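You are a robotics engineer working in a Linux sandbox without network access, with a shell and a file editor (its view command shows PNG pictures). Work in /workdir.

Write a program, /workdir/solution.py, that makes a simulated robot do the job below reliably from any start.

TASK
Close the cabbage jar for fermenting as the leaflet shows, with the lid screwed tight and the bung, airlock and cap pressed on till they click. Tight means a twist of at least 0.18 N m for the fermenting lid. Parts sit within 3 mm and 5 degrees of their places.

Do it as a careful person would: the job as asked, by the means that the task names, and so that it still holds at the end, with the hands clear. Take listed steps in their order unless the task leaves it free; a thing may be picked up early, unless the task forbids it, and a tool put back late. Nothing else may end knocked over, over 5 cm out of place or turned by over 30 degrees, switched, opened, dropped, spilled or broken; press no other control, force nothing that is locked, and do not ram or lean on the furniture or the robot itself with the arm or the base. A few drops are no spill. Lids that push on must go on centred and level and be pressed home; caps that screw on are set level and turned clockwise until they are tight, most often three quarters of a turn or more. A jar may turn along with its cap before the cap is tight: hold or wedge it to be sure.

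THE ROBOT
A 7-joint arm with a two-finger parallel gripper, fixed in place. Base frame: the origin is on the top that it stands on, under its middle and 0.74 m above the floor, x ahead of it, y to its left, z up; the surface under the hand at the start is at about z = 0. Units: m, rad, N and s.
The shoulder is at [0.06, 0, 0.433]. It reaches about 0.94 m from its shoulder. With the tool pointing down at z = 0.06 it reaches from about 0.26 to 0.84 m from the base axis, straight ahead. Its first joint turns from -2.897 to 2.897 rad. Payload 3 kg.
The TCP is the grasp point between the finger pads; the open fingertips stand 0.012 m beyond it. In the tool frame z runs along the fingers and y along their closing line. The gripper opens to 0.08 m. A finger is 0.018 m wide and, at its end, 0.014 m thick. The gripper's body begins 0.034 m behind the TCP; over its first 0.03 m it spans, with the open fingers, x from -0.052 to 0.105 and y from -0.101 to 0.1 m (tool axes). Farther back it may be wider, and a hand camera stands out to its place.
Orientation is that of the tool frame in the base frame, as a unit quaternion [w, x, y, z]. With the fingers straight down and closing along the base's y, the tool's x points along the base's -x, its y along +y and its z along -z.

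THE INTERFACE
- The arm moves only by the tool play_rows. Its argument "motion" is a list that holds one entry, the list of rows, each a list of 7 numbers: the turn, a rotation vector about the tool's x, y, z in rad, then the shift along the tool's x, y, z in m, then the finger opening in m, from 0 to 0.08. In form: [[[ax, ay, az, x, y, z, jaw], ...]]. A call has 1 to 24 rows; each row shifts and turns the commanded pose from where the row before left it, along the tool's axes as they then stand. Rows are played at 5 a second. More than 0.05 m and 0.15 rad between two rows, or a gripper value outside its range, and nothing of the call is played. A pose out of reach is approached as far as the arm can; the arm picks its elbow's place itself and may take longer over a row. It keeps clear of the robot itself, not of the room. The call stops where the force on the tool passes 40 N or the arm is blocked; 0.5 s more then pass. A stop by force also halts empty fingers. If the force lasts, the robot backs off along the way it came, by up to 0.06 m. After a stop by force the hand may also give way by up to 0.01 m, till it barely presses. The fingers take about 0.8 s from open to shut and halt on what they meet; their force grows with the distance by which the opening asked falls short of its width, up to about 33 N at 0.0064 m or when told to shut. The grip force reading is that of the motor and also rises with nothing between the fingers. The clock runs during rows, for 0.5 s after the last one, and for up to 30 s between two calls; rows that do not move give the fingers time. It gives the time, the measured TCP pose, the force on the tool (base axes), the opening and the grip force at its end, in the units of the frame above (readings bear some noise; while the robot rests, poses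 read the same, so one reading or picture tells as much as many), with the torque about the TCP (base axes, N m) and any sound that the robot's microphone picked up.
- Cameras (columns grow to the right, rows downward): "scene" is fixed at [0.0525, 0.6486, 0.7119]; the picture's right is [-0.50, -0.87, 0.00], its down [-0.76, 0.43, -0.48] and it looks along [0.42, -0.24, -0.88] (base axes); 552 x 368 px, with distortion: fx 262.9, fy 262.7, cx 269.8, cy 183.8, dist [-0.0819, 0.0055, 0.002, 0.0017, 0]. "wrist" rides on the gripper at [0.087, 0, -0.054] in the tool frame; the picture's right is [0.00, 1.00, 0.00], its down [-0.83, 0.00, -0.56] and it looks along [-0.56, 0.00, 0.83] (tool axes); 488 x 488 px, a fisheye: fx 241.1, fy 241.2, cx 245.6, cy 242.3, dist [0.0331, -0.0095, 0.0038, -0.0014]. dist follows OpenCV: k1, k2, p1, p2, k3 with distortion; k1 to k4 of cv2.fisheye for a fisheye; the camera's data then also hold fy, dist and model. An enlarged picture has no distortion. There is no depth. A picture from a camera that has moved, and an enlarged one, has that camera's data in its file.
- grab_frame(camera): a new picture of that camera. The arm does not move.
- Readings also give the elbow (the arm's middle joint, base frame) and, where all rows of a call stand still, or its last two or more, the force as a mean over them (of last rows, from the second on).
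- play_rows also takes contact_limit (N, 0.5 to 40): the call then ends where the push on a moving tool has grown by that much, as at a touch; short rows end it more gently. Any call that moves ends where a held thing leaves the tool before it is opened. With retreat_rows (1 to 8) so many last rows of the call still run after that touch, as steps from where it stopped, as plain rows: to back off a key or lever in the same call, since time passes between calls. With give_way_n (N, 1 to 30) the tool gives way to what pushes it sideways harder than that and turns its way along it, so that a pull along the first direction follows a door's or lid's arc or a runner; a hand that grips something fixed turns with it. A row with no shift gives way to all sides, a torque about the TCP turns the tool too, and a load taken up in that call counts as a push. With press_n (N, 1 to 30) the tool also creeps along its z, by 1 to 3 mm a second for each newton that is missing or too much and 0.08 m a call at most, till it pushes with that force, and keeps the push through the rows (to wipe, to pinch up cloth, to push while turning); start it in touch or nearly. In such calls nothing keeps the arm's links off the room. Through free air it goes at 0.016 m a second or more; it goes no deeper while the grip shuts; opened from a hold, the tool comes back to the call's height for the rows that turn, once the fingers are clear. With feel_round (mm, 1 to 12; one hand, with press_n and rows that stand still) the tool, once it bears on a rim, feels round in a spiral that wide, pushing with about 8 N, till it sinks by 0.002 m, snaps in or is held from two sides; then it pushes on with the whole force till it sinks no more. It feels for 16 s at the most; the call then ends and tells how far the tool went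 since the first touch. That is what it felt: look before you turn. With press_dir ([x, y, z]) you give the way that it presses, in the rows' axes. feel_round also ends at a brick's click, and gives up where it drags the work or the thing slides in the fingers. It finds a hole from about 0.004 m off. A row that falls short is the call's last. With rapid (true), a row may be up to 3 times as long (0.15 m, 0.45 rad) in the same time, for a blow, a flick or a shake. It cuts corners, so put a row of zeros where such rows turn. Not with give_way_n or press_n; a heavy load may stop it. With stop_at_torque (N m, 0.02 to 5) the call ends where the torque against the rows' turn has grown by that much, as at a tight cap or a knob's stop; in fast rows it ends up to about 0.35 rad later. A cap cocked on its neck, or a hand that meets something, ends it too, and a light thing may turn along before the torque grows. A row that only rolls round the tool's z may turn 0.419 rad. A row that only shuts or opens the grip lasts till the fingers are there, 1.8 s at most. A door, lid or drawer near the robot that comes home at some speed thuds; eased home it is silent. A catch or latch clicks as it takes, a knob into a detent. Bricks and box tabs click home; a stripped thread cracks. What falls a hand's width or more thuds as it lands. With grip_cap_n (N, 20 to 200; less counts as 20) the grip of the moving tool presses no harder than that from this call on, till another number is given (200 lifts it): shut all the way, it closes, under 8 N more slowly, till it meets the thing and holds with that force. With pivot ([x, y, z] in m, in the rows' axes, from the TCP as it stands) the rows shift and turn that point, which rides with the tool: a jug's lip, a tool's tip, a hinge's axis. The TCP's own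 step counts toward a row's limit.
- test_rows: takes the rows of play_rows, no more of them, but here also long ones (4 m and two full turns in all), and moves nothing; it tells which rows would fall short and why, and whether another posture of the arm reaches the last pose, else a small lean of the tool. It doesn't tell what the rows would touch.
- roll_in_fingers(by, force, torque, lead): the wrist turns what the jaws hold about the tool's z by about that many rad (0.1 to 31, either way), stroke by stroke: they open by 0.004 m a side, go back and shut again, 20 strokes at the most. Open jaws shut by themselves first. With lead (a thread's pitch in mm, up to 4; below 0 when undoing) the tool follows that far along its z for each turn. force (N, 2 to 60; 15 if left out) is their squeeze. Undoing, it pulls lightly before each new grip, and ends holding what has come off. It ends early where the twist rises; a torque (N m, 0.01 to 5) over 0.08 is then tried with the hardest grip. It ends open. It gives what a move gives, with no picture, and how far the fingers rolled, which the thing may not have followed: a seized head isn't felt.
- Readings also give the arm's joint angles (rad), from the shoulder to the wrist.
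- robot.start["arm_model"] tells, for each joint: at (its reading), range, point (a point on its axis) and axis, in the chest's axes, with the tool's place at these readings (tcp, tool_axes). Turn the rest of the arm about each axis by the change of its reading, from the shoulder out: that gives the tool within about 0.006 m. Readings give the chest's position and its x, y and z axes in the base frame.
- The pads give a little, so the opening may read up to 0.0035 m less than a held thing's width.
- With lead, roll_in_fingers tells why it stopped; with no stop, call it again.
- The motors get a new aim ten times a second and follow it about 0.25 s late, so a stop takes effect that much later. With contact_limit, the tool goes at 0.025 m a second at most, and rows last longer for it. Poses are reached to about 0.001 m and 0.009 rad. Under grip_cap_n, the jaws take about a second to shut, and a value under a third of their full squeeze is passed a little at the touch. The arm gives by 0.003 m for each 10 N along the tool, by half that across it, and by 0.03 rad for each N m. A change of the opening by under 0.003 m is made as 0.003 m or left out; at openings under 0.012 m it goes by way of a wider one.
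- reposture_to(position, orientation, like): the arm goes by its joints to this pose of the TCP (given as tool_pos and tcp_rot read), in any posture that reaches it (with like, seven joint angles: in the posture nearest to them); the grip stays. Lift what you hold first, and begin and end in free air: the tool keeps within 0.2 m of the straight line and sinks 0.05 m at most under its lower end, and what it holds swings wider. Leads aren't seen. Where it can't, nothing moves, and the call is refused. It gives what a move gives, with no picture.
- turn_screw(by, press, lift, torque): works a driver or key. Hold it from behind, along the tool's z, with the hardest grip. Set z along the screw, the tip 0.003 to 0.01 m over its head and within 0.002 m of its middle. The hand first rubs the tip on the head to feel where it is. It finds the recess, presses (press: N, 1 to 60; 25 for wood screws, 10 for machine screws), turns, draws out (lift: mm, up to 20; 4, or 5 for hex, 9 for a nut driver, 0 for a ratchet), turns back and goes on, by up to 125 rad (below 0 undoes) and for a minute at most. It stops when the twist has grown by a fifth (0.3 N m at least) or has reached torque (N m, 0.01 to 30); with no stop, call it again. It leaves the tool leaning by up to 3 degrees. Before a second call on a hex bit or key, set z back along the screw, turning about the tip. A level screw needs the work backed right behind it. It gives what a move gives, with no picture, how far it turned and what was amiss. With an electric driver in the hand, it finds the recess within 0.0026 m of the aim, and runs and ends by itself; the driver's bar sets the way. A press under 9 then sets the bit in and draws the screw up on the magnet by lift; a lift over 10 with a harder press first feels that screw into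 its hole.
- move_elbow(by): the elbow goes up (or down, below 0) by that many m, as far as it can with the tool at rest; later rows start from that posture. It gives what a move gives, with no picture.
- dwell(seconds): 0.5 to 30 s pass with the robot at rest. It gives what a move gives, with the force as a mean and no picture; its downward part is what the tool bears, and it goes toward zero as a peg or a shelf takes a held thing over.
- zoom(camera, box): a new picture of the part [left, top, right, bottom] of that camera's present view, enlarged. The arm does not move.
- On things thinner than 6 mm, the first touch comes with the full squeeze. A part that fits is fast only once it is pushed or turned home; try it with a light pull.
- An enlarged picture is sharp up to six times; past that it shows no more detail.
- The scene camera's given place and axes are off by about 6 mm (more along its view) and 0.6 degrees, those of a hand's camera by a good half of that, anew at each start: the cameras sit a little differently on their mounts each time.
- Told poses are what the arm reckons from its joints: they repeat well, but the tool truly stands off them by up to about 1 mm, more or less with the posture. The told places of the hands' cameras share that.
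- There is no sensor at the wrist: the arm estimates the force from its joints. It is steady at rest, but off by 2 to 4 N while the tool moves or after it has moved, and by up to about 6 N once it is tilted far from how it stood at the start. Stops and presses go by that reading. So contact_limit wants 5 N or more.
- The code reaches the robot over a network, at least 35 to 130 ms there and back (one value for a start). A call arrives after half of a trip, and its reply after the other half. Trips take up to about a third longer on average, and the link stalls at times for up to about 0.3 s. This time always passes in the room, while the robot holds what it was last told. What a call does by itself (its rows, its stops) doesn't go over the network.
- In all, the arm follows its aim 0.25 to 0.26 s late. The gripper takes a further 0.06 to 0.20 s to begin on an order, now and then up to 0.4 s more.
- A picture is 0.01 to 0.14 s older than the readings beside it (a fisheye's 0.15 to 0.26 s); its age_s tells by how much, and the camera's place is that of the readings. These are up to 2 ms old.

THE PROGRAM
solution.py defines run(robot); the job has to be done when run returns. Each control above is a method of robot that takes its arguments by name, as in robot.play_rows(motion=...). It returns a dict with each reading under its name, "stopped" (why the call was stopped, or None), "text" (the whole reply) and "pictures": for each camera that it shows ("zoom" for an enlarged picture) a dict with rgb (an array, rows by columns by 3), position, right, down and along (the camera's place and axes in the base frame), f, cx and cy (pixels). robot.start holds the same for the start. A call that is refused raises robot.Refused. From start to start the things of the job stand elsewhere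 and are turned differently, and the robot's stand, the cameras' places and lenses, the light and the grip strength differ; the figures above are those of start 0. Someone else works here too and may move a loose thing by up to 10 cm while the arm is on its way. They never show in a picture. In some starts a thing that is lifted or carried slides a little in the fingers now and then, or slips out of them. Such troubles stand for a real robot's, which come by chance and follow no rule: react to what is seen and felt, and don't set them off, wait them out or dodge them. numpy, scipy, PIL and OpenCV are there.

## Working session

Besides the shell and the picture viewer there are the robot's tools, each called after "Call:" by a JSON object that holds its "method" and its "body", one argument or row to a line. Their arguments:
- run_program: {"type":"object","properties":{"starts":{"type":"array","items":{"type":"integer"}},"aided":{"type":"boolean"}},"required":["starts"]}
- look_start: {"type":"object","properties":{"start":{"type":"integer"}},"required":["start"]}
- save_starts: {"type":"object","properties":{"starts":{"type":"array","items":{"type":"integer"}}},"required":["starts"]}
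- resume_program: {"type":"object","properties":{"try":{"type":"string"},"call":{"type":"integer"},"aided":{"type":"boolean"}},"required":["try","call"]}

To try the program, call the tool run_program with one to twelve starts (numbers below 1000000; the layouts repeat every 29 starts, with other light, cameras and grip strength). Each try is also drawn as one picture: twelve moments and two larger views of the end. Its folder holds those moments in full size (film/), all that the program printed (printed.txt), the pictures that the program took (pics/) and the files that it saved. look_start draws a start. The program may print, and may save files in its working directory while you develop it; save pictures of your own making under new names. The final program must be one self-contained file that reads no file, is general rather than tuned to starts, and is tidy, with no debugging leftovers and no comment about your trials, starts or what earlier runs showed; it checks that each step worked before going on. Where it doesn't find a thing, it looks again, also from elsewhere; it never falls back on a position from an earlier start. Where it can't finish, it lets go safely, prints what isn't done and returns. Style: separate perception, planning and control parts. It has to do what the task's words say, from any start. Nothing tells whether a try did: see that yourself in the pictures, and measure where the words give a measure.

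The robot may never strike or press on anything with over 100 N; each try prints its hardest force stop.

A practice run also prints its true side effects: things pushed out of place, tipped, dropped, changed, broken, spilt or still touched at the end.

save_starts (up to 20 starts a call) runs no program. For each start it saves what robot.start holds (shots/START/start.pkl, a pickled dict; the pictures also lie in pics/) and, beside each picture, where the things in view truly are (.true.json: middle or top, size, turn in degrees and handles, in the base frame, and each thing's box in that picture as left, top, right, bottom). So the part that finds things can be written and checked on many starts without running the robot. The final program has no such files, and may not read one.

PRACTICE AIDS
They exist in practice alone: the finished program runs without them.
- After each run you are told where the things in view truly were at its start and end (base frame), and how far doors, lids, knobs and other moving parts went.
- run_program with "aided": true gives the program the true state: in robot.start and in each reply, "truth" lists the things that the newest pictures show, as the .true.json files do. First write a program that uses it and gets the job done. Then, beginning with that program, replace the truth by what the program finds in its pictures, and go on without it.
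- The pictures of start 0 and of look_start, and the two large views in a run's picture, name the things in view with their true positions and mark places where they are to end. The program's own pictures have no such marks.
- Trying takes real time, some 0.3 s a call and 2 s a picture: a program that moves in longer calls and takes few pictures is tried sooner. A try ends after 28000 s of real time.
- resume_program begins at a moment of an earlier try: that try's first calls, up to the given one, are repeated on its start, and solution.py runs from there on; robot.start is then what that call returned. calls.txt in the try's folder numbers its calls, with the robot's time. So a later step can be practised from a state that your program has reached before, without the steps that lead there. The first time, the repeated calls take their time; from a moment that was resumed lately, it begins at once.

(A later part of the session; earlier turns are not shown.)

```bash
cd /workdir && cat src/31_plan.py
```

```text
@dataclass
class Route:
    """A way down to a goal at one orientation: from top, at carrying height, by way of near."""
    goal: Pose
    lead: np.ndarray            # from the goal to near
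    opening: float              # of the fingers
    cost: float = 0.0
    twist: float = 0.0          # the hand can turn this far clockwise about the upright at the goal
    direct: bool = True         # a part taken this way can go on the jar without a new grip
    gap: float = 0.0            # between the hand at the goal and the nearest obstacle
    rise: np.ndarray = None     # from near to top
    posture: np.ndarray = None  # the joint angles at top

    @property
    def near(self):
        return self.goal + self.lead

    @property
    def top(self):
        return self.near + self.rise

    def stations(self):
        """Poses along the way, from the far end of the twist up to the top."""
        return ([self.goal.turned(-Z * angle) for angle in np.linspace(self.twist, 0, 1 + int(2.2 * abs(self.twist)))[:-1]]
                + [self.goal + self.lead * share for share in (0, 0.33, 0.67, 1)]
                + [self.near + self.rise * share for share in (0.15, 0.3, 0.5, 0.75, 1)])


@functools.lru_cache
def hand_points(opening):
    return np.concatenate([solid.skin(0.012) for solid in HAND_BODY]
                          + [solid.skin(0.005) for solid in fingers(opening)])


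def load_points(part, hold):
    """Points on a held part, in the tool frame; hold is the tool's pose in the part's frame."""
    return hold.local(np.concatenate([solid.skin(0.008) for solid in part.shape.solids]))


def clearance(points, solids):
    """The least distance from some points to some solids, counted up to 0.05."""
    middle = (points.min(0) + points.max(0)) / 2
    reach = norm(points - middle).max() + 0.05
    return min([0.05] + [solid.distance(points).min() for solid in solids if solid.distance(middle) < reach])


def slant_of(hold):
    """The tilt of the hand on a part that stands upright; positive with the camera lifted."""
    return np.arctan2(hold.R[2, 0], -hold.R[2, 2])


def fingertip_drop(tilt):
    return 0.012 * np.cos(tilt) + 0.009 * abs(np.sin(tilt))


def hand_drop(tilt):
    """How far below the TCP the lowest point of the tilted hand is."""
    x, _, z = hand_points(0.08).T
    return (np.multiply.outer(np.cos(tilt), z) - np.multiply.outer(np.sin(tilt), x)).max(-1)


YAWS = np.arange(24) * np.pi / 12
TILTS = (0.0, 0.1, -0.1, 0.2, -0.2, 0.3, -0.3, 0.4, -0.4, 0.52, -0.52, 0.7, -0.7, 0.85, 1.0)
RELEASE_TILTS = np.arange(-0.7, 1.41, 0.02)
RELEASE_HEIGHTS = np.maximum(hand_drop(RELEASE_TILTS) + 0.003, 0.1 - WRIST * np.cos(RELEASE_TILTS))  # hand and wrist


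@functools.lru_cache
def standing_grips(part):
    """Grips on an upright part: the tool's pose in the part's frame, the opening on the way, and a cost."""
    return [(Pose(R=turn(Z * yaw)) @ Pose((0, offset, height), hand_down(0.0, tilt)),
             part.width + 0.016, 0.8 * abs(tilt))
            for yaw, tilt, offset in itertools.product(YAWS, TILTS, {part.offset, -part.offset})
            for height in [max(part.grip, part.floor + fingertip_drop(tilt) + 0.001)]]


@functools.lru_cache
def any_grips(part, lean, fine=False):
    """The same for a part at any lean; best across its axis, else askew. The fine choice is for tight corners."""
    yaws = np.arange(72) * np.pi / 36 if fine else YAWS
    tilts = np.arange(-0.5, 1.35, 0.1) if fine else (-0.52, -0.43, -0.35, -0.18, 0, 0.18, 0.35, 0.6, 0.7, 0.8, 0.9, 1)
    pose, grips = part.resting(np.zeros(3), lean), []
    skin = pose @ np.concatenate([solid.skin(0.002) for solid in part.shape.solids])
    for yaw, tilt, along, offset in itertools.product(
            yaws, tilts, (part.grip, 0.67 * part.height, 0.5 * part.height, 0.15 * part.height), {part.offset, -part.offset}):
        skew = abs(np.sin(yaw) * np.sin(lean))
        if skew > 0.1 and (tilt > 0.65 or along == part.grip) and not fine:
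            continue
        tool = Pose(pose @ (Z * along), hand_down(yaw, tilt)) @ Pose(Y * offset)
        lowest = hand_drop(tilt) + 0.0035 + 0.021 * (part is AIRLOCK and skew > 0.9)
        tool = tool.at_height(max(tool.p[2], lowest))
        x, y, z = tool.local(skin).T
        between = y[(abs(x) < 0.01) & (z < 0.013) & (abs(y) < 0.05)]
        on_pads = y[(abs(x) < 0.008) & (abs(z) < 0.007) & (abs(y) < 0.05)]
        if len(on_pads) and 0.9 * part.width < np.ptp(between) < min(0.071, np.ptp(on_pads) / 0.85):
            grips.append((pose.inverse() @ tool @ Pose(Y * (between.min() + between.max()) / 2),
                          round(min(np.ptp(between) + 0.015, 0.08), 3),
                          0.4 * abs(tilt) + 2.5 * skew ** 2 + 20 * abs(along - 0.65 * part.height)))
    return grips


@dataclass
class Release:
    """How a held part is let go on the table."""
    rank: int       # of the rest that it then takes, among the part's rests
    risk: float     # 0 if it is set right into that rest, 1 if it only just falls into it
    tilt: float     # of the hand
    height: float   # of the TCP


def best_release(part, hold):
    """The release that brings a held part into the best rest that the tilt of the hand allows."""
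    up = np.stack([np.sin(RELEASE_TILTS), 0 * RELEASE_TILTS, -np.cos(RELEASE_TILTS)], 1)
    held = hold.inverse()
    leans = np.arccos(np.clip(up @ held.axis, -1, 1))
    touching = part.foot_height(leans) - up @ held.p
    heights = np.maximum(touching, RELEASE_HEIGHTS)
    for rank, (lean, tolerance) in enumerate(part.rests):
        risks = (abs(leans - lean) / tolerance) ** 2 + ((heights - touching) / 0.012) ** 2
        i = (risks + 0.01 * abs(RELEASE_TILTS)).argmin()
        if risks[i] < 1 or rank == len(part.rests) - 1:
            return Release(rank, risks[i], RELEASE_TILTS[i], heights[i])


def settled(part, pose):
    """The pose that a part comes to rest in when it is let go."""
    lean, _ = min(part.rests, key=lambda rest: abs(pose.lean - rest[0]) / rest[1])
    return part.resting(flat(part.middle(pose)), lean, bearing(pose.axis) * (not is_round(lean)))


class Planner:
    """Chooses how the hand gets to things without touching anything else."""

    CARRY_HEIGHT = 0.33
    LEAST_GAP = 0.002
    SHOULDER_ROOM = 0.285  # the wrist stays this far from the shoulder
    NEW_GRIP_COST = 2.5

    def __init__(self, kinematics, world):
        self.kinematics, self.world = kinematics, world
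        self.jar_routes = {}  # the best route to the jar for each kind of hold
        self.mishaps = []  # goals of routes on which something went wrong

    def routes(self, wishes, avoid, graze=(), load=np.zeros((0, 3))):
        """Yields the routes among wishes that the arm can take, best first.

        Hand and load keep well clear of the solids in avoid; the hand may pass close to graze.
        """
        doubt, passed = self.world.table.doubt_reader(), []
        for route in wishes:
            points = route.goal @ hand_points(route.opening)
            if points[:, 2].min() < self.LEAST_GAP or clearance(points, graze) < self.LEAST_GAP / 2:
                continue
            route.gap = clearance(points, avoid)
            if route.gap >= self.LEAST_GAP:
                route.cost += 0.016 / (route.gap + 0.003) + 6 * doubt(points).mean()
                route.cost += sum(np.all(np.less(route.goal.gap(goal), (0.04, 0.6))) for goal in self.mishaps)
                passed += self._rises(route, np.r_[hand_points(route.opening), load])
        tight = []
        for route, postures in self._reachable(passed):
            hand, gap = hand_points(route.opening), self._arm_gap(postures)
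            if gap > 0 and all(clearance(pose @ np.r_[hand, load], avoid) >= self.LEAST_GAP
                               and clearance(pose @ hand, graze) >= self.LEAST_GAP / 2 for pose in route.stations()):
                if gap > 0.01:
                    yield route
                else:
                    tight.append(route)
        yield from tight

    def _rises(self, route, points):
        """The route with its ways up to carrying height, out or in to where the wrist is at ease."""
        lift = self.CARRY_HEIGHT - (route.near @ points)[:, 2].min()
        if lift <= 0:
            return [replace(route, rise=np.zeros(3))]
        wrist = flat(route.near.p - WRIST * route.near.axis - self.kinematics.foot)
        shift = np.clip(norm(wrist), 0.345, 0.74) - norm(wrist)
        ways = [(1, 0)] + [(1.8, 0), (2.2, 0.8), (2.2, -0.8)] * bool(shift > 0.03)
        return [replace(route, cost=route.cost + 0.2 * (stretch - 1),
                        rise=Z * lift + stretch * shift * heading(bearing(wrist) + swing)) for stretch, swing in ways]

    def _reachable(self, routes):
        """The routes that some posture can follow all the way, with those postures, best first."""
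        if not routes:
            return []
        swivels = np.repeat((0.0, 0.7, -0.7), len(routes))
        stations = [route.stations() for route in routes] * 3
        places = np.array([[pose.p for pose in poses] for poses in stations])
        axes = np.array([[pose.R for pose in poses] for poses in stations])
        postures = np.zeros((*places.shape[:2], 7))
        alive = np.arange(len(places))
        q = self.kinematics.seeds(places[:, 0], axes[:, 0], swivels)
        for k in range(places.shape[1]):
            solved, reached = self.kinematics.solve(places[alive, k], axes[alive, k], q, 25 if k else 40)
            reached &= (abs(solved - q).max(1) < 0.8) | (k == 0)
            alive, q = alive[reached], solved[reached]
            postures[alive, k] = q
        found = []
        for i in alive:
            route, path = routes[i % len(routes)], self.kinematics.facing_forward(postures[i])
            slack = self.kinematics.slack(path).min()
            if slack > 0.03:
                cost = route.cost + 0.06 / min(slack, 0.5) + 0.4 * abs(path[:, 2]).max()
                found.append((replace(route, cost=cost, posture=path[-1]), path))
        return sorted(found, key=lambda entry: entry[0].cost)

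    def _arm_gap(self, postures):
        """How far the elbow, forearm and wrist keep from the things in the room and from the shoulder."""
        joints, axes, tcp, tool = self.kinematics.chain(postures)
        elbow, wrist, flange = joints[:, 3], joints[:, 4], joints[:, 6]
        solids = [solid for solid in self.world.screens() if solid not in PEDESTAL]
        balls = [(elbow + share * (wrist - elbow), 0.085) for share in (0.25, 0.5, 0.75, 1)]
        balls += [(joints[:, 2], 0.11), (elbow, 0.11)]
        balls += [(wrist + 0.085 * axes[:, 5] - back * axes[:, 4], 0.068) for back in (0, 0.1)]
        balls += [(flange - back * axes[:, 6], 0.055) for back in (0.06, 0.12)]
        gaps = [np.minimum(distance(solids, centres), centres[:, 2]).min() - radius for centres, radius in balls]
        return min(*gaps, norm(tcp - WRIST * tool[:, :, 2] - joints[:, 0]).min() - self.SHOULDER_ROOM)

    def transit(self, start, end, points):
        """Hops (pose, posture) from one posture to another that keep the arm and points of the tool clear."""
        def gaps(q):
            return np.array([clearance(self.kinematics.pose(q) @ points, self.world.screens()), self._arm_gap(q)])

        needed = 0.7 * np.min([(0.036, 0.01), gaps(start), gaps(end)], 0) - (0, 0.015)
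        height = max(self.kinematics.pose(q).p[2] for q in (start, end))
        middle = self.kinematics.pose((start + end) / 2).at_height(height)
        outward = unit(flat(middle.p - self.kinematics.foot))
        for lift, shift in ((0, 0), (0.04, 0), (0.04, 0.1), (0.04, -0.1), (0.14, 0.05), (0.1, 0.2)):
            via, reached = self.kinematics.solve(middle.p + Z * lift + outward * shift, middle.R, (start + end) / 2)
            legs = [(start, via[0]), (via[0], end)] if lift else [(start, end)]
            way = (q for leg in legs for q in np.linspace(*leg, 12)[1:])
            if (reached[0] or not lift) and all((gaps(q) > needed).all() for q in way):
                hops = [q for a, b in legs for q in np.linspace(a, b, 2 + int(abs(b - a)[:6].max() / 1.1))[1:]]
                return [(self.kinematics.pose(q), q) for q in hops]
        return None

    def _outlooks(self, wishes):
        """Routes to poses from which to take a picture, given as (pose, cost)."""
        routes = [Route(pose, np.zeros(3), 0.08, cost) for pose, cost in wishes]
        return self.routes(routes, self.world.obstacles() + self.world.jar())

    def over_table(self, azimuth, radius, inward=False):
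        """Outlooks over a stretch of the table, looking away from the robot or back at it."""
        yaw, tilt = (azimuth + 0.5, -0.1) if inward else (azimuth + np.pi, 0.22)
        place = self.kinematics.foot + Z * 0.4
        return self._outlooks([(Pose(place + heading(azimuth) * (radius + shift), hand_down(yaw + swing, tilt)),
                                10 * abs(shift) + abs(swing))
                               for shift in (0, 0.08, -0.06) for swing in (0, -1.0)])

    def over_jar(self, side):
        """Outlooks that see the jar across a corner of its holder; side counts quarter turns."""
        away = flat(self.world.holder.p - self.kinematics.foot)
        corner = bearing(self.world.holder.R[:, 0]) + np.pi / 4
        corner += np.pi / 2 * np.round(wrap(bearing(-away) + 0.1 - corner) / (np.pi / 2))
        place = self.world.holder.p + Z * (self.CARRY_HEIGHT + 0.013)
        return self._outlooks([(Pose(place + unit(away) * shift, hand_down(corner + side * np.pi / 2)), 12 * shift)
                               for shift in np.arange(0, 0.17, 0.02)])

    def to_jar(self, part, hold):
        """Routes that bring a held part to its seat."""
        seat = self.world.seat(part) + Z * part.drop
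        lead = Z * (part.mouth + 0.016 - seat.p[2])
        for twist in part.twist:
            wishes = [Route(seat @ Pose(R=turn(Z * yaw)) @ hold, lead, part.width + part.ease, twist=twist)
                      for yaw in YAWS]
            yield from self.routes(wishes, self.world.obstacles(but=part), self.world.jar(), load_points(part, hold))

    def to_part(self, part, pose, regrips=np.inf):
        """Routes to grip a loose part, best those that let it go straight on the jar.
        Grips that would need more than the given number of new grips are left out."""
        grips = any_grips(part, round(pose.lean, 3)) if pose.lean > 0.3 else standing_grips(part)
        rated = [(grip, self._hold_cost(part, grip[0])) for grip in grips]
        return self._to_grips(part, pose, [entry for entry in rated if entry[1] < self.NEW_GRIP_COST * (regrips + 1)])

    def to_cornered(self, part, pose):
        """Routes to any grip that gets a part out of a tight corner."""
        grips = any_grips(part, round(pose.lean, 3), fine=True)
        yield from self._to_grips(part, pose, [(grip, self._regrip_cost(part, grip[0])) for grip in grips])

    def _to_grips(self, part, pose, rated_grips):
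        wishes, screens = [], self.world.screens()
        for (hold, opening, cost), hold_cost in rated_grips:
            goal = pose @ hold
            route = Route(goal, -0.055 * goal.axis, opening, cost + hold_cost, direct=hold_cost < self.NEW_GRIP_COST)
            eye = route.near @ CAMERA.p
            route.cost += 1.5 * any(solid.hides(part.middle(pose), eye) for solid in screens)
            wishes.append(route)
        avoid, graze = self.world.obstacles(but=part), part.shape.at(pose)
        (graze if part.spot(pose)[2] > 0.12 else avoid).extend(self.world.jar())
        return self.routes(wishes, avoid, graze)

    @staticmethod
    def _kind(part, hold):
        return part, round(slant_of(hold), 2), *(hold.p @ hold.R * (1, 0, 1)).round(3)

    def rule_out(self, part, hold):
        """Notes that the arm found no way to the jar with this kind of hold."""
        self.jar_routes[self._kind(part, hold)] = None

    def _hold_cost(self, part, hold):
        """How awkward it is to get a part on the jar when it is held this way."""
        off_best = abs(slant_of(hold) - part.slant)
        if abs(hold.R[2, 1]) < 0.05 and off_best < (0.25 if part.slant else 0.45) and hold.p[2] > part.grip - 0.002:
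            kind = self._kind(part, hold)
            if kind not in self.jar_routes:
                self.jar_routes[kind] = next(self.to_jar(part, hold), None)
            if self.jar_routes[kind]:
                return min(4 * off_best + 0.5 * self.jar_routes[kind].cost, self.NEW_GRIP_COST - 0.5)
        return self._regrip_cost(part, hold)

    def _regrip_cost(self, part, hold):
        release = best_release(part, hold)
        return self.NEW_GRIP_COST * (1 + release.rank + 0.8 * release.risk)

    def to_fitted(self, part, pose):
        """Routes to take a new grip from above on a part that stands on the jar."""
        lead = Z * max(0.045, part.mouth + 0.016 - part.seat)
        for twist in part.twist:
            wishes = [Route(pose @ hold, lead, part.width + part.ease, 5 * cost, twist)
                      for hold, _, cost in standing_grips(part) if hold.lean > np.pi - 0.45]
            yield from self.routes(wishes, self.world.obstacles(but=part), self.world.jar())

    def to_table(self, part, hold, opening):
        """Routes that set a held part down on bare wood, as nearly upright as can be,
        at a place where it can then be gripped better."""
        release, others = best_release(part, hold), self.world.obstacles(but=part) + self.world.jar()
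        spots = np.array([flat(self.world.holder.p) + reach * heading(yaw)
                          for reach in (0.17, 0.22, 0.27, 0.32) for yaw in YAWS])
        room = np.minimum(self.world.table.room(spots) + 0.03, distance(others, spots + Z * 0.02))
        costs = 8 * abs(norm(spots - self.kinematics.foot) - 0.5) - 20 * np.minimum(room, 0.14)
        for spot in spots[[i for i in np.argsort(costs) if room[i] > part.radius + 0.04][:6]]:
            goals = [Pose(spot + Z * release.height, hand_down(yaw, release.tilt)) for yaw in YAWS]
            goals = [goal + flat(spot - part.middle(goal @ hold.inverse())) for goal in goals]
            wishes, found = [Route(goal, 0.015 * Z - 0.04 * goal.axis, opening) for goal in goals], []
            for route in self.routes(wishes, others, (), load_points(part, hold)):
                rest = settled(part, route.goal @ hold.inverse())
                if all(route.goal is not other.goal for other, _ in found):
                    found.append((route, next(self.to_part(part, rest, release.rank), None)))
                if is_round(rest.lean):
                    break
            found = [(route.cost + again.cost, route) for route, again in found if again]
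            yield from (route for _, route in sorted(found, key=lambda entry: entry[0])[:3])
```

```bash
cd /workdir && cat src/00_head.py src/10_things.py src/30_kin.py
```

```text
"""Close the cabbage jar for fermenting, in the order of the leaflet.

Sections: shared geometry, perception, planning, control, and the job itself.
Lengths are in metres unless they pass through mm(); poses are in the base frame.
"""
import copy
import functools
import itertools
import re
from dataclasses import dataclass, replace

import cv2
import numpy as np
from scipy import ndimage
from scipy.optimize import least_squares
from scipy.spatial.transform import Rotation

# ======================================================================================
# Shared geometry
# ======================================================================================

X, Y, Z = np.eye(3)


class Trouble(Exception):
    """A step did not work out; the message says what was seen or felt."""


class NoWay(Trouble):
    """No route was found that the arm can take."""


def mm(*values):
    return np.squeeze(np.array(values, float)) / 1000.0


def norm(v):
    return np.linalg.norm(v, axis=-1)


def unit(v):
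    return v / np.maximum(norm(v), 1e-12)[..., None]


def flat(v):
    return np.asarray(v, float) * (1, 1, 0)


def heading(angle):
    return np.stack([np.cos(angle), np.sin(angle), np.zeros_like(angle, float)], -1)


def bearing(v):
    return np.arctan2(v[..., 1], v[..., 0])


def wrap(angle):
    return (angle + np.pi) % (2 * np.pi) - np.pi


def turn(vector):
    return Rotation.from_rotvec(vector).as_matrix()


def turn_vector(matrix):
    return Rotation.from_matrix(matrix).as_rotvec()


def hand_down(yaw, tilt=0.0):
    """Tool axes with the camera side towards yaw; a positive tilt lifts the camera."""
    x = heading(yaw)
    return np.stack([x, np.cross(-Z, x), -Z], 1) @ turn(Y * tilt)


class Pose:
    """A place and a set of axes (the columns of R)."""

    def __init__(self, p=(0, 0, 0), R=None):
        self.p = np.array(p, float)
        self.R = np.eye(3) if R is None else np.array(R, float)

    def __matmul__(self, other):
        if isinstance(other, Pose):
            return Pose(self.p + self.R @ other.p, self.R @ other.R)
        return np.asarray(other) @ self.R.T + self.p

    def __add__(self, shift):
        return Pose(self.p + shift, self.R)

    @property
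    def axis(self):
        return self.R[:, 2]

    @property
    def lean(self):
        return np.arccos(np.clip(self.R[2, 2], -1, 1))

    def inverse(self):
        return Pose(-self.p @ self.R, self.R.T)

    def local(self, points):
        return (points - self.p) @ self.R

    def at_height(self, z):
        return Pose((self.p[0], self.p[1], z), self.R)

    def turned(self, vector, about=None):
        """This pose after a turn (base axes) about a point, by default its own place."""
        about = self.p if about is None else about
        return Pose(about + turn(vector) @ (self.p - about), turn(vector) @ self.R)

    def towards(self, other, share):
        return Pose(self.p + share * (other.p - self.p),
                    self.R @ turn(share * turn_vector(self.R.T @ other.R)))

    def gap(self, other):
        return norm(other.p - self.p), norm(turn_vector(self.R.T @ other.R))


class Box:
    def __init__(self, low, high, pose=None):
        low, high = np.array(low, float), np.array(high, float)
        self.half = (high - low) / 2
        self.pose = (pose or Pose()) @ Pose((high + low) / 2)

    def moved(self, pose):
        return Box(-self.half, self.half, pose @ self.pose)

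    def distance(self, points):
        excess = abs(self.pose.local(points)) - self.half
        return norm(np.maximum(excess, 0)) + np.minimum(excess.max(-1), 0)

    def hides(self, points, eye):
        """Whether the way from each point to the eye passes through this solid's box."""
        start = self.pose.local(points)
        way = self.pose.local(eye) - start + 1e-12
        a, b = (-self.half - start) / way, (self.half - start) / way
        return np.maximum(np.minimum(a, b).max(-1), 0) < np.minimum(np.maximum(a, b).min(-1), 1)

    def skin(self, spacing):
        """Points all over the surface."""
        ticks = [np.linspace(-h, h, int(np.ceil(2 * h / spacing)) + 1) for h in self.half]
        points = np.stack(np.meshgrid(*ticks), -1).reshape(-1, 3)
        return self.pose @ points[(abs(points) >= self.half - 1e-9).any(1)]


class Tube(Box):
    """A cylinder along z, solid or with a bore."""

    def __init__(self, bottom, top, radius, bore=0.0, pose=None):
        super().__init__((-radius, -radius, bottom), (radius, radius, top), pose)
        self.radius, self.bore = radius, bore

    def moved(self, pose):
        return Tube(-self.half[2], self.half[2], self.radius, self.bore, pose @ self.pose)

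    def distance(self, points):
        local = self.pose.local(points)
        r = norm(local[..., :2])
        across = np.maximum(r - self.radius, self.bore - r if self.bore else -np.inf)
        along = abs(local[..., 2]) - self.half[2]
        return (np.hypot(np.maximum(across, 0), np.maximum(along, 0))
                + np.minimum(np.maximum(across, along), 0))

    def skin(self, spacing):
        count = max(6, int(np.ceil(2 * np.pi * self.radius / spacing)))
        ring = np.concatenate([radius * heading(np.arange(count) * 2 * np.pi / count)
                               for radius in {self.radius, self.bore} - {0}])
        heights = np.linspace(-1, 1, int(np.ceil(2 * self.half[2] / spacing)) + 1) * self.half[2]
        return self.pose @ np.concatenate([ring + z * Z for z in heights])


def distance(solids, points):
    nearest = np.full(np.shape(points)[:-1], np.inf)
    for solid in solids:
        nearest = np.minimum(nearest, solid.distance(points))
    return nearest


def circle(radius, z, centre=(0, 0)):
    """Points and tangents of a level circle, given in mm."""
    angles = np.linspace(0, 2 * np.pi, int(np.clip(2.5 * radius, 24, 72)), endpoint=False)
    return mm(*centre, z) + mm(radius) * heading(angles), heading(angles + np.pi / 2)


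def segment(start, end, count):
    """Points and tangents along a straight edge, given in mm; its very ends are left out."""
    start, end = mm(start, end)
    points = start + np.linspace(0.08, 0.92, count)[:, None] * (end - start)
    return points, np.tile(unit(end - start), (count, 1))


def polygon(*corners, count):
    return [segment(a, b, count) for a, b in zip(corners, corners[1:] + corners[:1])]


def rectangle(half_x, half_y, z, x=0.0, count=16):
    return polygon(*[(x + i * half_x, j * half_y, z)
                     for i, j in ((1, 1), (-1, 1), (-1, -1), (1, -1))], count=count)


@dataclass(eq=False)
class Shape:
    """A rigid thing: its solids, the lines that show on it, and its colour.

    The colour is a range for log(R/G), log(B/G) and log(G), each less the table top's value.
    """
    solids: list
    lines: list
    colour: tuple = None

    def at(self, pose):
        return [solid.moved(pose) for solid in self.solids]

    @property
    def size(self):
        return max(norm(points).max() for points, _ in self.lines)

    def narrowed(self, scale):
        """This round shape with all its radii scaled."""
        return Shape([Tube(-s.half[2], s.half[2], scale * s.radius, scale * s.bore, s.pose) for s in self.solids],
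                     [(points * (scale, scale, 1), tangents) for points, tangents in self.lines], self.colour)


def turned_shape(sections, rims, colour):
    """A round thing from sections (bottom, top, radius, bore) and rims (radius, z), in mm."""
    return Shape([Tube(*mm(*section)) for section in sections],
                 [circle(*rim) for rim in rims], colour)


WOOD = ((-0.10, 0.10), (-0.20, 0.16), (-1.0, 0.7))
KRAUT = ((-0.42, -0.15), (-0.15, 0.22), (-0.4, 0.8))
SHADOW = ((-0.3, 0.5), (-0.4, 0.6), (-4.0, -0.85))

HOLDER = Shape(
    [Box(mm(-70, -70, 0), mm(70, 70, 30))],
    rectangle(70.2, 70.2, 30.3)
    + [circle(5.4, 31.5, centre) for centre in itertools.product((-59.4, 59.4), repeat=2)],
    ((-0.12, 0.35), (0.05, 0.5), (-2.2, -0.45)))
GLASS = Shape([Box(mm(-47, -47, 10), mm(47, 47, 118)), Tube(*mm(118, 148, 43, 36.5))], [])
NECK = turned_shape([(140, 148, 39.6, 36.7)], [(39.6, 148), (36.7, 148)], None)
BLOCK = Shape(
    [Box(mm(-65, -30, 0), mm(65, 30, 22))],
    rectangle(65, 30, 22) + rectangle(7.5, 7.5, 22, -35, 5) + rectangle(5, 5, 22, 35, 5))
LEAFLET = Shape(
    [Box(mm(-210, 0, 0), mm(210, 2, 282), Pose(R=turn(Z * side)) @ Pose(mm(0, -96.5, 0), turn(-X * 0.349)))
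     for side in (0, np.pi)],
    polygon((-210, -96.5, 0), (210, -96.5, 0), (210, 0, 265), (-210, 0, 265), count=24),
    ((-0.30, -0.10), (0.18, 0.48), (-0.9, 0.7)))
WALL = Shape([Box((0, -2, 0), (0.5, 2, 2))], [])
BOWL = turned_shape([(0, 40, 90), (40, 85, 115), (85, 126, 133)], [(129, 125)],
                    ((-0.30, -0.14), (0.24, 0.50), (-1.4, 1.0)))
CABBAGE = turned_shape([(0, 137, 80)], [(74, 68)], ((-0.47, -0.30), (-0.18, 0.16), (-0.4, 0.8)))


@dataclass(eq=False)
class Part:
    """A part of the kit. Its frame sits in the middle of its foot, z along its axis."""
    name: str
    shape: Shape
    seat: float            # height of its foot in the closed jar
    mouth: float           # height of its foot where it first meets what it goes on
    grip: float            # how far above its foot the TCP takes it
    floor: float           # the fingertips stay higher above its foot than this
    width: float           # what the fingers close on
    squeeze: float         # opening asked for while it is held
    offset: float = 0.0    # from its axis to the place where it is gripped
    play: float = 0.003    # before it is made fast, it may stand this high above its seat
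    slack: float = 0.002   # and this far off its axis
    drop: float = 0.0      # it is let go this far above its seat
    ease: float = 0.012    # and the fingers then open by this much
    base: "Part" = None    # the part that it is centred on, if that is not the jar itself
    slant: float = 0.0     # the hand's best tilt while it puts the part on
    twist: tuple = (0.0,)  # how far clockwise the hand should be free to turn it there, best first
    rests: tuple = ((0.0, 0.2),)  # leans at which it rests on the table, best first, each with
    #                               how far from that lean it may be let go

    @property
    def radius(self):
        return max(solid.radius for solid in self.shape.solids)

    @property
    def height(self):
        return max(solid.pose.p[2] + solid.half[2] for solid in self.shape.solids)

    def middle(self, pose):
        return pose @ (Z * self.height / 2)

    def foot_height(self, lean):
        """How high its foot is when it touches the table at this lean."""
        return np.max([solid.radius * np.sin(lean) - (solid.pose.p[2] + end * solid.half[2]) * np.cos(lean)
                       for solid in self.shape.solids for end in (-1, 1)], 0)

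    def resting(self, spot, lean, yaw=0.0):
        """Its pose with its middle over a spot on a level top, leaning towards yaw."""
        axes = turn(Z * yaw) @ turn(Y * lean)
        return Pose(spot - flat(axes[:, 2]) * self.height / 2 + Z * self.foot_height(lean), axes)

    def spot(self, pose):
        """The spot that it rests over."""
        return flat(self.middle(pose)) + Z * (pose.p[2] - self.foot_height(pose.lean))


ON_SIDE, ON_HEAD = np.pi / 2, np.pi

DISC = Part("follower disc", turned_shape(
    [(0, 4, 34), (4, 47, 6), (47, 49, 4)], [(34, 0), (34, 4), (4, 49)],
    ((-0.29, -0.13), (0.24, 0.48), (-0.3, 0.9))),
    *mm(95, 148, 41, 28, 12, 0), slack=0.0015, ease=0.009, rests=((0.0, 1.0), (2.149, 0.3)))
WEIGHT = Part("weight", turned_shape(
    [(0, 20, 32, 7), (20, 40, 14, 7)], [(32, 0), (32, 20), (14, 40), (7, 40)],
    ((-0.72, -0.28), (0.46, 0.80), (-1.3, 0.3))),
    *mm(99, 148, 42, 29, 28, 0), slack=0.0015, drop=0.001, ease=0.004,
    rests=((0.0, 0.5), (ON_SIDE, 0.2), (2.304, 0.2), (ON_HEAD, 0.2)))
SEAL = Part("rim seal", turned_shape(
    [(0, 11, 43, 34)], [(43, 0), (43, 11), (34, 0), (34, 11), (36.7, 0), (39.8, 0)],
    ((0.25, 1.4), (-0.35, 0.35), (-1.8, 0.3))),
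    *mm(140, 148, 16, 3, 9, 0, 38.5), rests=((0.0, 1.44), (ON_HEAD, 0.2)))
LID = Part("lid", turned_shape(
    [(0, 24.1, 47.5), (24.1, 40.8, 21.8, 7.9), (40.8, 42, 21, 9.3)],
    [(47.5, 0), (47.5, 24.1), (7.9, 40.8)],
    ((-1.0, -0.42), (-0.05, 0.40), (-1.5, 0.3))),
    *mm(130, 151, 40.5, 27, 44, 0), play=0.0105, twist=tuple(np.radians((300, 210, 150, 90, 60))))
BUNG = Part("bung", turned_shape(
    [(0, 0.6, 6.4), (0.6, 9.5, 7.4), (9.5, 20, 12.5, 4.7), (20, 21.2, 12.5, 6)],
    [(7, 0.6), (12.5, 9.5), (12.5, 21.2), (4.7, 20)],
    ((-0.45, 0.02), (0.08, 0.75), (-4.0, -0.7))),
    *mm(162.6, 172, 25, 12, 25, 21.5), base=LID, twist=(-1.8, -0.9),
    rests=((0.0, 0.3), (1.065, 0.25), (ON_SIDE, 0.3), (ON_HEAD, 0.2)))
AIRLOCK = Part("airlock", turned_shape(
    [(0, 17, 4.25), (17, 20, 8), (20, 23, 11), (23, 26, 14), (26, 79, 17)],
    [(3.3, 0), (8, 17), (17, 26), (17.1, 51), (17.1, 52.1), (17, 79), (14.8, 79)],
    ((-0.48, -0.22), (0.30, 0.62), (-0.35, 0.9))),
    *mm(167, 184, 59, 30, 34, 28), base=BUNG, slant=-0.8, rests=((ON_SIDE, 0.2), (ON_HEAD, 0.2)))
BELL = Part("bell", turned_shape(
    [(0, 30.7, 11.5)], [(10.3, 0), (11.5, 0), (11.5, 28.4), (11.1, 30.7)],
    ((-0.08, 0.4), (-3.5, -0.25), (-1.5, 0.8))),
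    *mm(202, 246, 34, 20, 23, 17), slack=0.003, drop=0.024, base=AIRLOCK,
    rests=((0.0, 0.35), (ON_SIDE, 0.5), (ON_HEAD, 0.2)))
CAP = Part("cap", turned_shape(
    [(0, 14.7, 20)], [(18.5, 0), (20, 0), (20, 11.5), (19.6, 14.7)],
    ((-1.3, -0.38), (0.74, 1.5), (-1.5, 0.4))),
    *mm(235, 246, 15, 2, 40, 33), base=AIRLOCK, rests=((0.0, 0.8), (ON_SIDE, 0.2), (ON_HEAD, 0.2)))
PARTS = (DISC, WEIGHT, SEAL, LID, BUNG, AIRLOCK, BELL, CAP)

PEDESTAL = [Box(mm(-95, -90, 100), mm(130, 90, 240)), Tube(*mm(100, 480, 75), pose=Pose(mm(60, 0, 0)))]
STAND = PEDESTAL + [Box(mm(-195, -125, 75), mm(143, 220, 100)), Tube(*mm(100, 900, 30), pose=Pose(mm(-150, 170, 0)))]
WRIST = 0.21  # behind the TCP
CAMERA = Pose(mm(86.6, 0, -53.9), turn(-Y * 0.5972) @ turn(Z * np.pi / 2))
OPEN_PADS = Shape(
    [Box(mm(-8.2, y, -5.9), mm(9.3, y + 9.2, 9)) for y in (40, -49.2)],
    [segment(np.multiply(a, (1, side, 1)), np.multiply(b, (1, side, 1)), 8) for side in (1, -1)
     for a, b in (((9.3, 42, 9), (9.3, 47.5, 9)), ((9.3, 49.2, 8), (9.3, 49.2, -5)),
                  ((9.3, 42, -5.9), (9.3, 47.5, -5.9)), ((-8.2, 41.5, -5.9), (-8.2, 47.5, -5.9)),
                  ((7, 48, -5.9), (-8, 48, -5.9)))],
    ((-0.5, 0.3), (-0.4, 0.7), (-4.0, -0.6)))
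HAND_BODY = [Box(mm(-32, -101, -100), mm(32, 101, -34)),
             Box(mm(-52, -22, -100), mm(-20, 22, -45)),
             Box(mm(30, -12, -112), mm(80, 12, -66)),
             Box(mm(68, -22, -92), mm(116, 22, -40)),
             Box(mm(-24, -92, -142), mm(24, 92, -100)),
             Tube(*mm(-160, -100, 46))]


def fingers(opening):
    """The two fingers, in the tool frame; they widen towards the hand."""
    steps = ((-9, 12, 0, 14, 9), (-18, -9, 2, 22, 10), (-34, -18, 6, 33, 11))
    return [Box(mm(-half, inner, bottom), mm(half, outer, top),
                Pose(side * Y * opening / 2, turn(Z * np.pi * (side < 0))))
            for side in (1, -1) for bottom, top, inner, outer, half in steps]


# ======================================================================================
# Planning
# ======================================================================================

class Kinematics:
    """Forward and inverse kinematics from the arm model, for many postures at once."""

    JOINT_MARGIN = 0.06
    EXTRA_BEND = 0.13  # of the elbow; the arm makes up for this much by swinging the elbow out

    def __init__(self, start):
        model = start["arm_model"]
        chest = Pose(start["chest position"], np.transpose(start["chest axes"]))
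        self.rest = np.array(model["at"])
        self.low, self.high = np.transpose(model["range"])
        self.high[3] += self.EXTRA_BEND
        self.points = chest @ np.array(model["point"])
        self.axes = unit(np.array(model["axis"]) @ chest.R.T)
        tool_axes = Rotation.from_matrix(np.transpose(model["tool_axes"])).as_matrix()
        self.tool = chest @ Pose(model["tcp"], tool_axes)
        self.cross = np.array([np.cross(np.eye(3), axis) for axis in self.axes])
        self.foot = flat(self.points[0])

    def chain(self, q):
        """Joint places (n, 7, 3), joint axes (n, 7, 3), TCP places and tool axes."""
        q = np.atleast_2d(q)
        R = np.broadcast_to(np.eye(3), (len(q), 3, 3))
        shift = np.zeros((len(q), 3))
        places, axes = [], []
        for j, K in enumerate(self.cross):
            place = shift + R @ self.points[j]
            places.append(place)
            axes.append(R @ self.axes[j])
            angle = (q[:, j] - self.rest[j])[:, None, None]
            R = R @ (np.eye(3) + np.sin(angle) * K + (1 - np.cos(angle)) * (K @ K))
            shift = place - R @ self.points[j]
        return np.stack(places, 1), np.stack(axes, 1), shift + R @ self.tool.p, R @ self.tool.R

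    def pose(self, q):
        _, _, p, R = self.chain(q)
        return Pose(p[0], R[0])

    def solve(self, p, R, seed, rounds=40):
        """Postures near the seeds that reach the poses (p, R), and which of them do."""
        low, high = self.low + self.JOINT_MARGIN, self.high - self.JOINT_MARGIN
        q = np.clip(np.atleast_2d(seed), low, high)
        p, R = np.broadcast_to(p, (len(q), 3)), np.broadcast_to(R, (len(q), 3, 3))
        reached = np.zeros(len(q), bool)
        for _ in range(rounds):
            todo = np.flatnonzero(~reached)
            if not len(todo):
                break
            places, axes, tcp, tool = self.chain(q[todo])
            error = np.c_[p[todo] - tcp, 0.3 * turn_vector(R[todo] @ tool.transpose(0, 2, 1))]
            reached[todo] = norm(error) < 3e-4
            columns = np.concatenate([np.cross(axes, tcp[:, None] - places), 0.3 * axes], 2)
            for _ in range(2):
                normal = columns.transpose(0, 2, 1) @ columns + 2e-4 * np.eye(6)
                step = (columns @ np.linalg.solve(normal, error[..., None]))[..., 0]
                stuck = ((q[todo] <= low) & (step < 0)) | ((q[todo] >= high) & (step > 0))
                if not stuck.any():
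                    break
                columns = columns * ~stuck[..., None]
            step *= np.minimum(1, 0.4 / np.maximum(abs(step).max(1), 1e-9))[:, None]
            q[todo] = np.clip(q[todo] + step, low, high)
        return q, reached

    def seeds(self, p, R, swivel=0.0):
        """Elbow-up postures from which to solve for the poses; swivel leans the elbow."""
        p, R = np.atleast_2d(p), np.reshape(R, (-1, 3, 3))
        wrist = p - WRIST * R[:, :, 2] - self.foot
        reach = norm(flat(wrist))
        q = np.zeros((len(p), 7))
        q[:, 0] = bearing(wrist) - swivel
        q[:, 1] = np.interp(reach, (0.2, 0.5, 0.8), (-0.3, 0.4, 1.1))
        q[:, 2] = swivel
        q[:, 3] = np.interp(reach, (0.2, 0.5, 0.8), (2.8, 2.1, 0.8))
        q[:, 5] = np.interp(reach, (0.2, 0.5, 0.8), (0.3, 0.7, 1.2))
        left = self.chain(q)[3].transpose(0, 2, 1) @ R
        roll = np.arctan2(left[:, 1, 0] - left[:, 0, 1], left[:, 0, 0] + left[:, 1, 1])
        middle = (self.low[6] + self.high[6]) / 2
        q[:, 6] = middle + wrap(roll - middle)
        return q

    @staticmethod
    def facing_forward(path):
        """The same arm shapes with the shoulder turned half round, if it ends facing backwards."""
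        if abs(path[-1, 2]) < np.pi / 2:
            return path
        twin = path * (1, -1, 1, 1, 1, 1, 1)
        twin[:, [0, 2]] -= np.pi * np.sign(path[-1, [0, 2]])
        return twin

    def slack(self, q):
        """How far the nearest joint is from its limit."""
        return np.minimum(q - self.low, self.high - q).min(-1)
```

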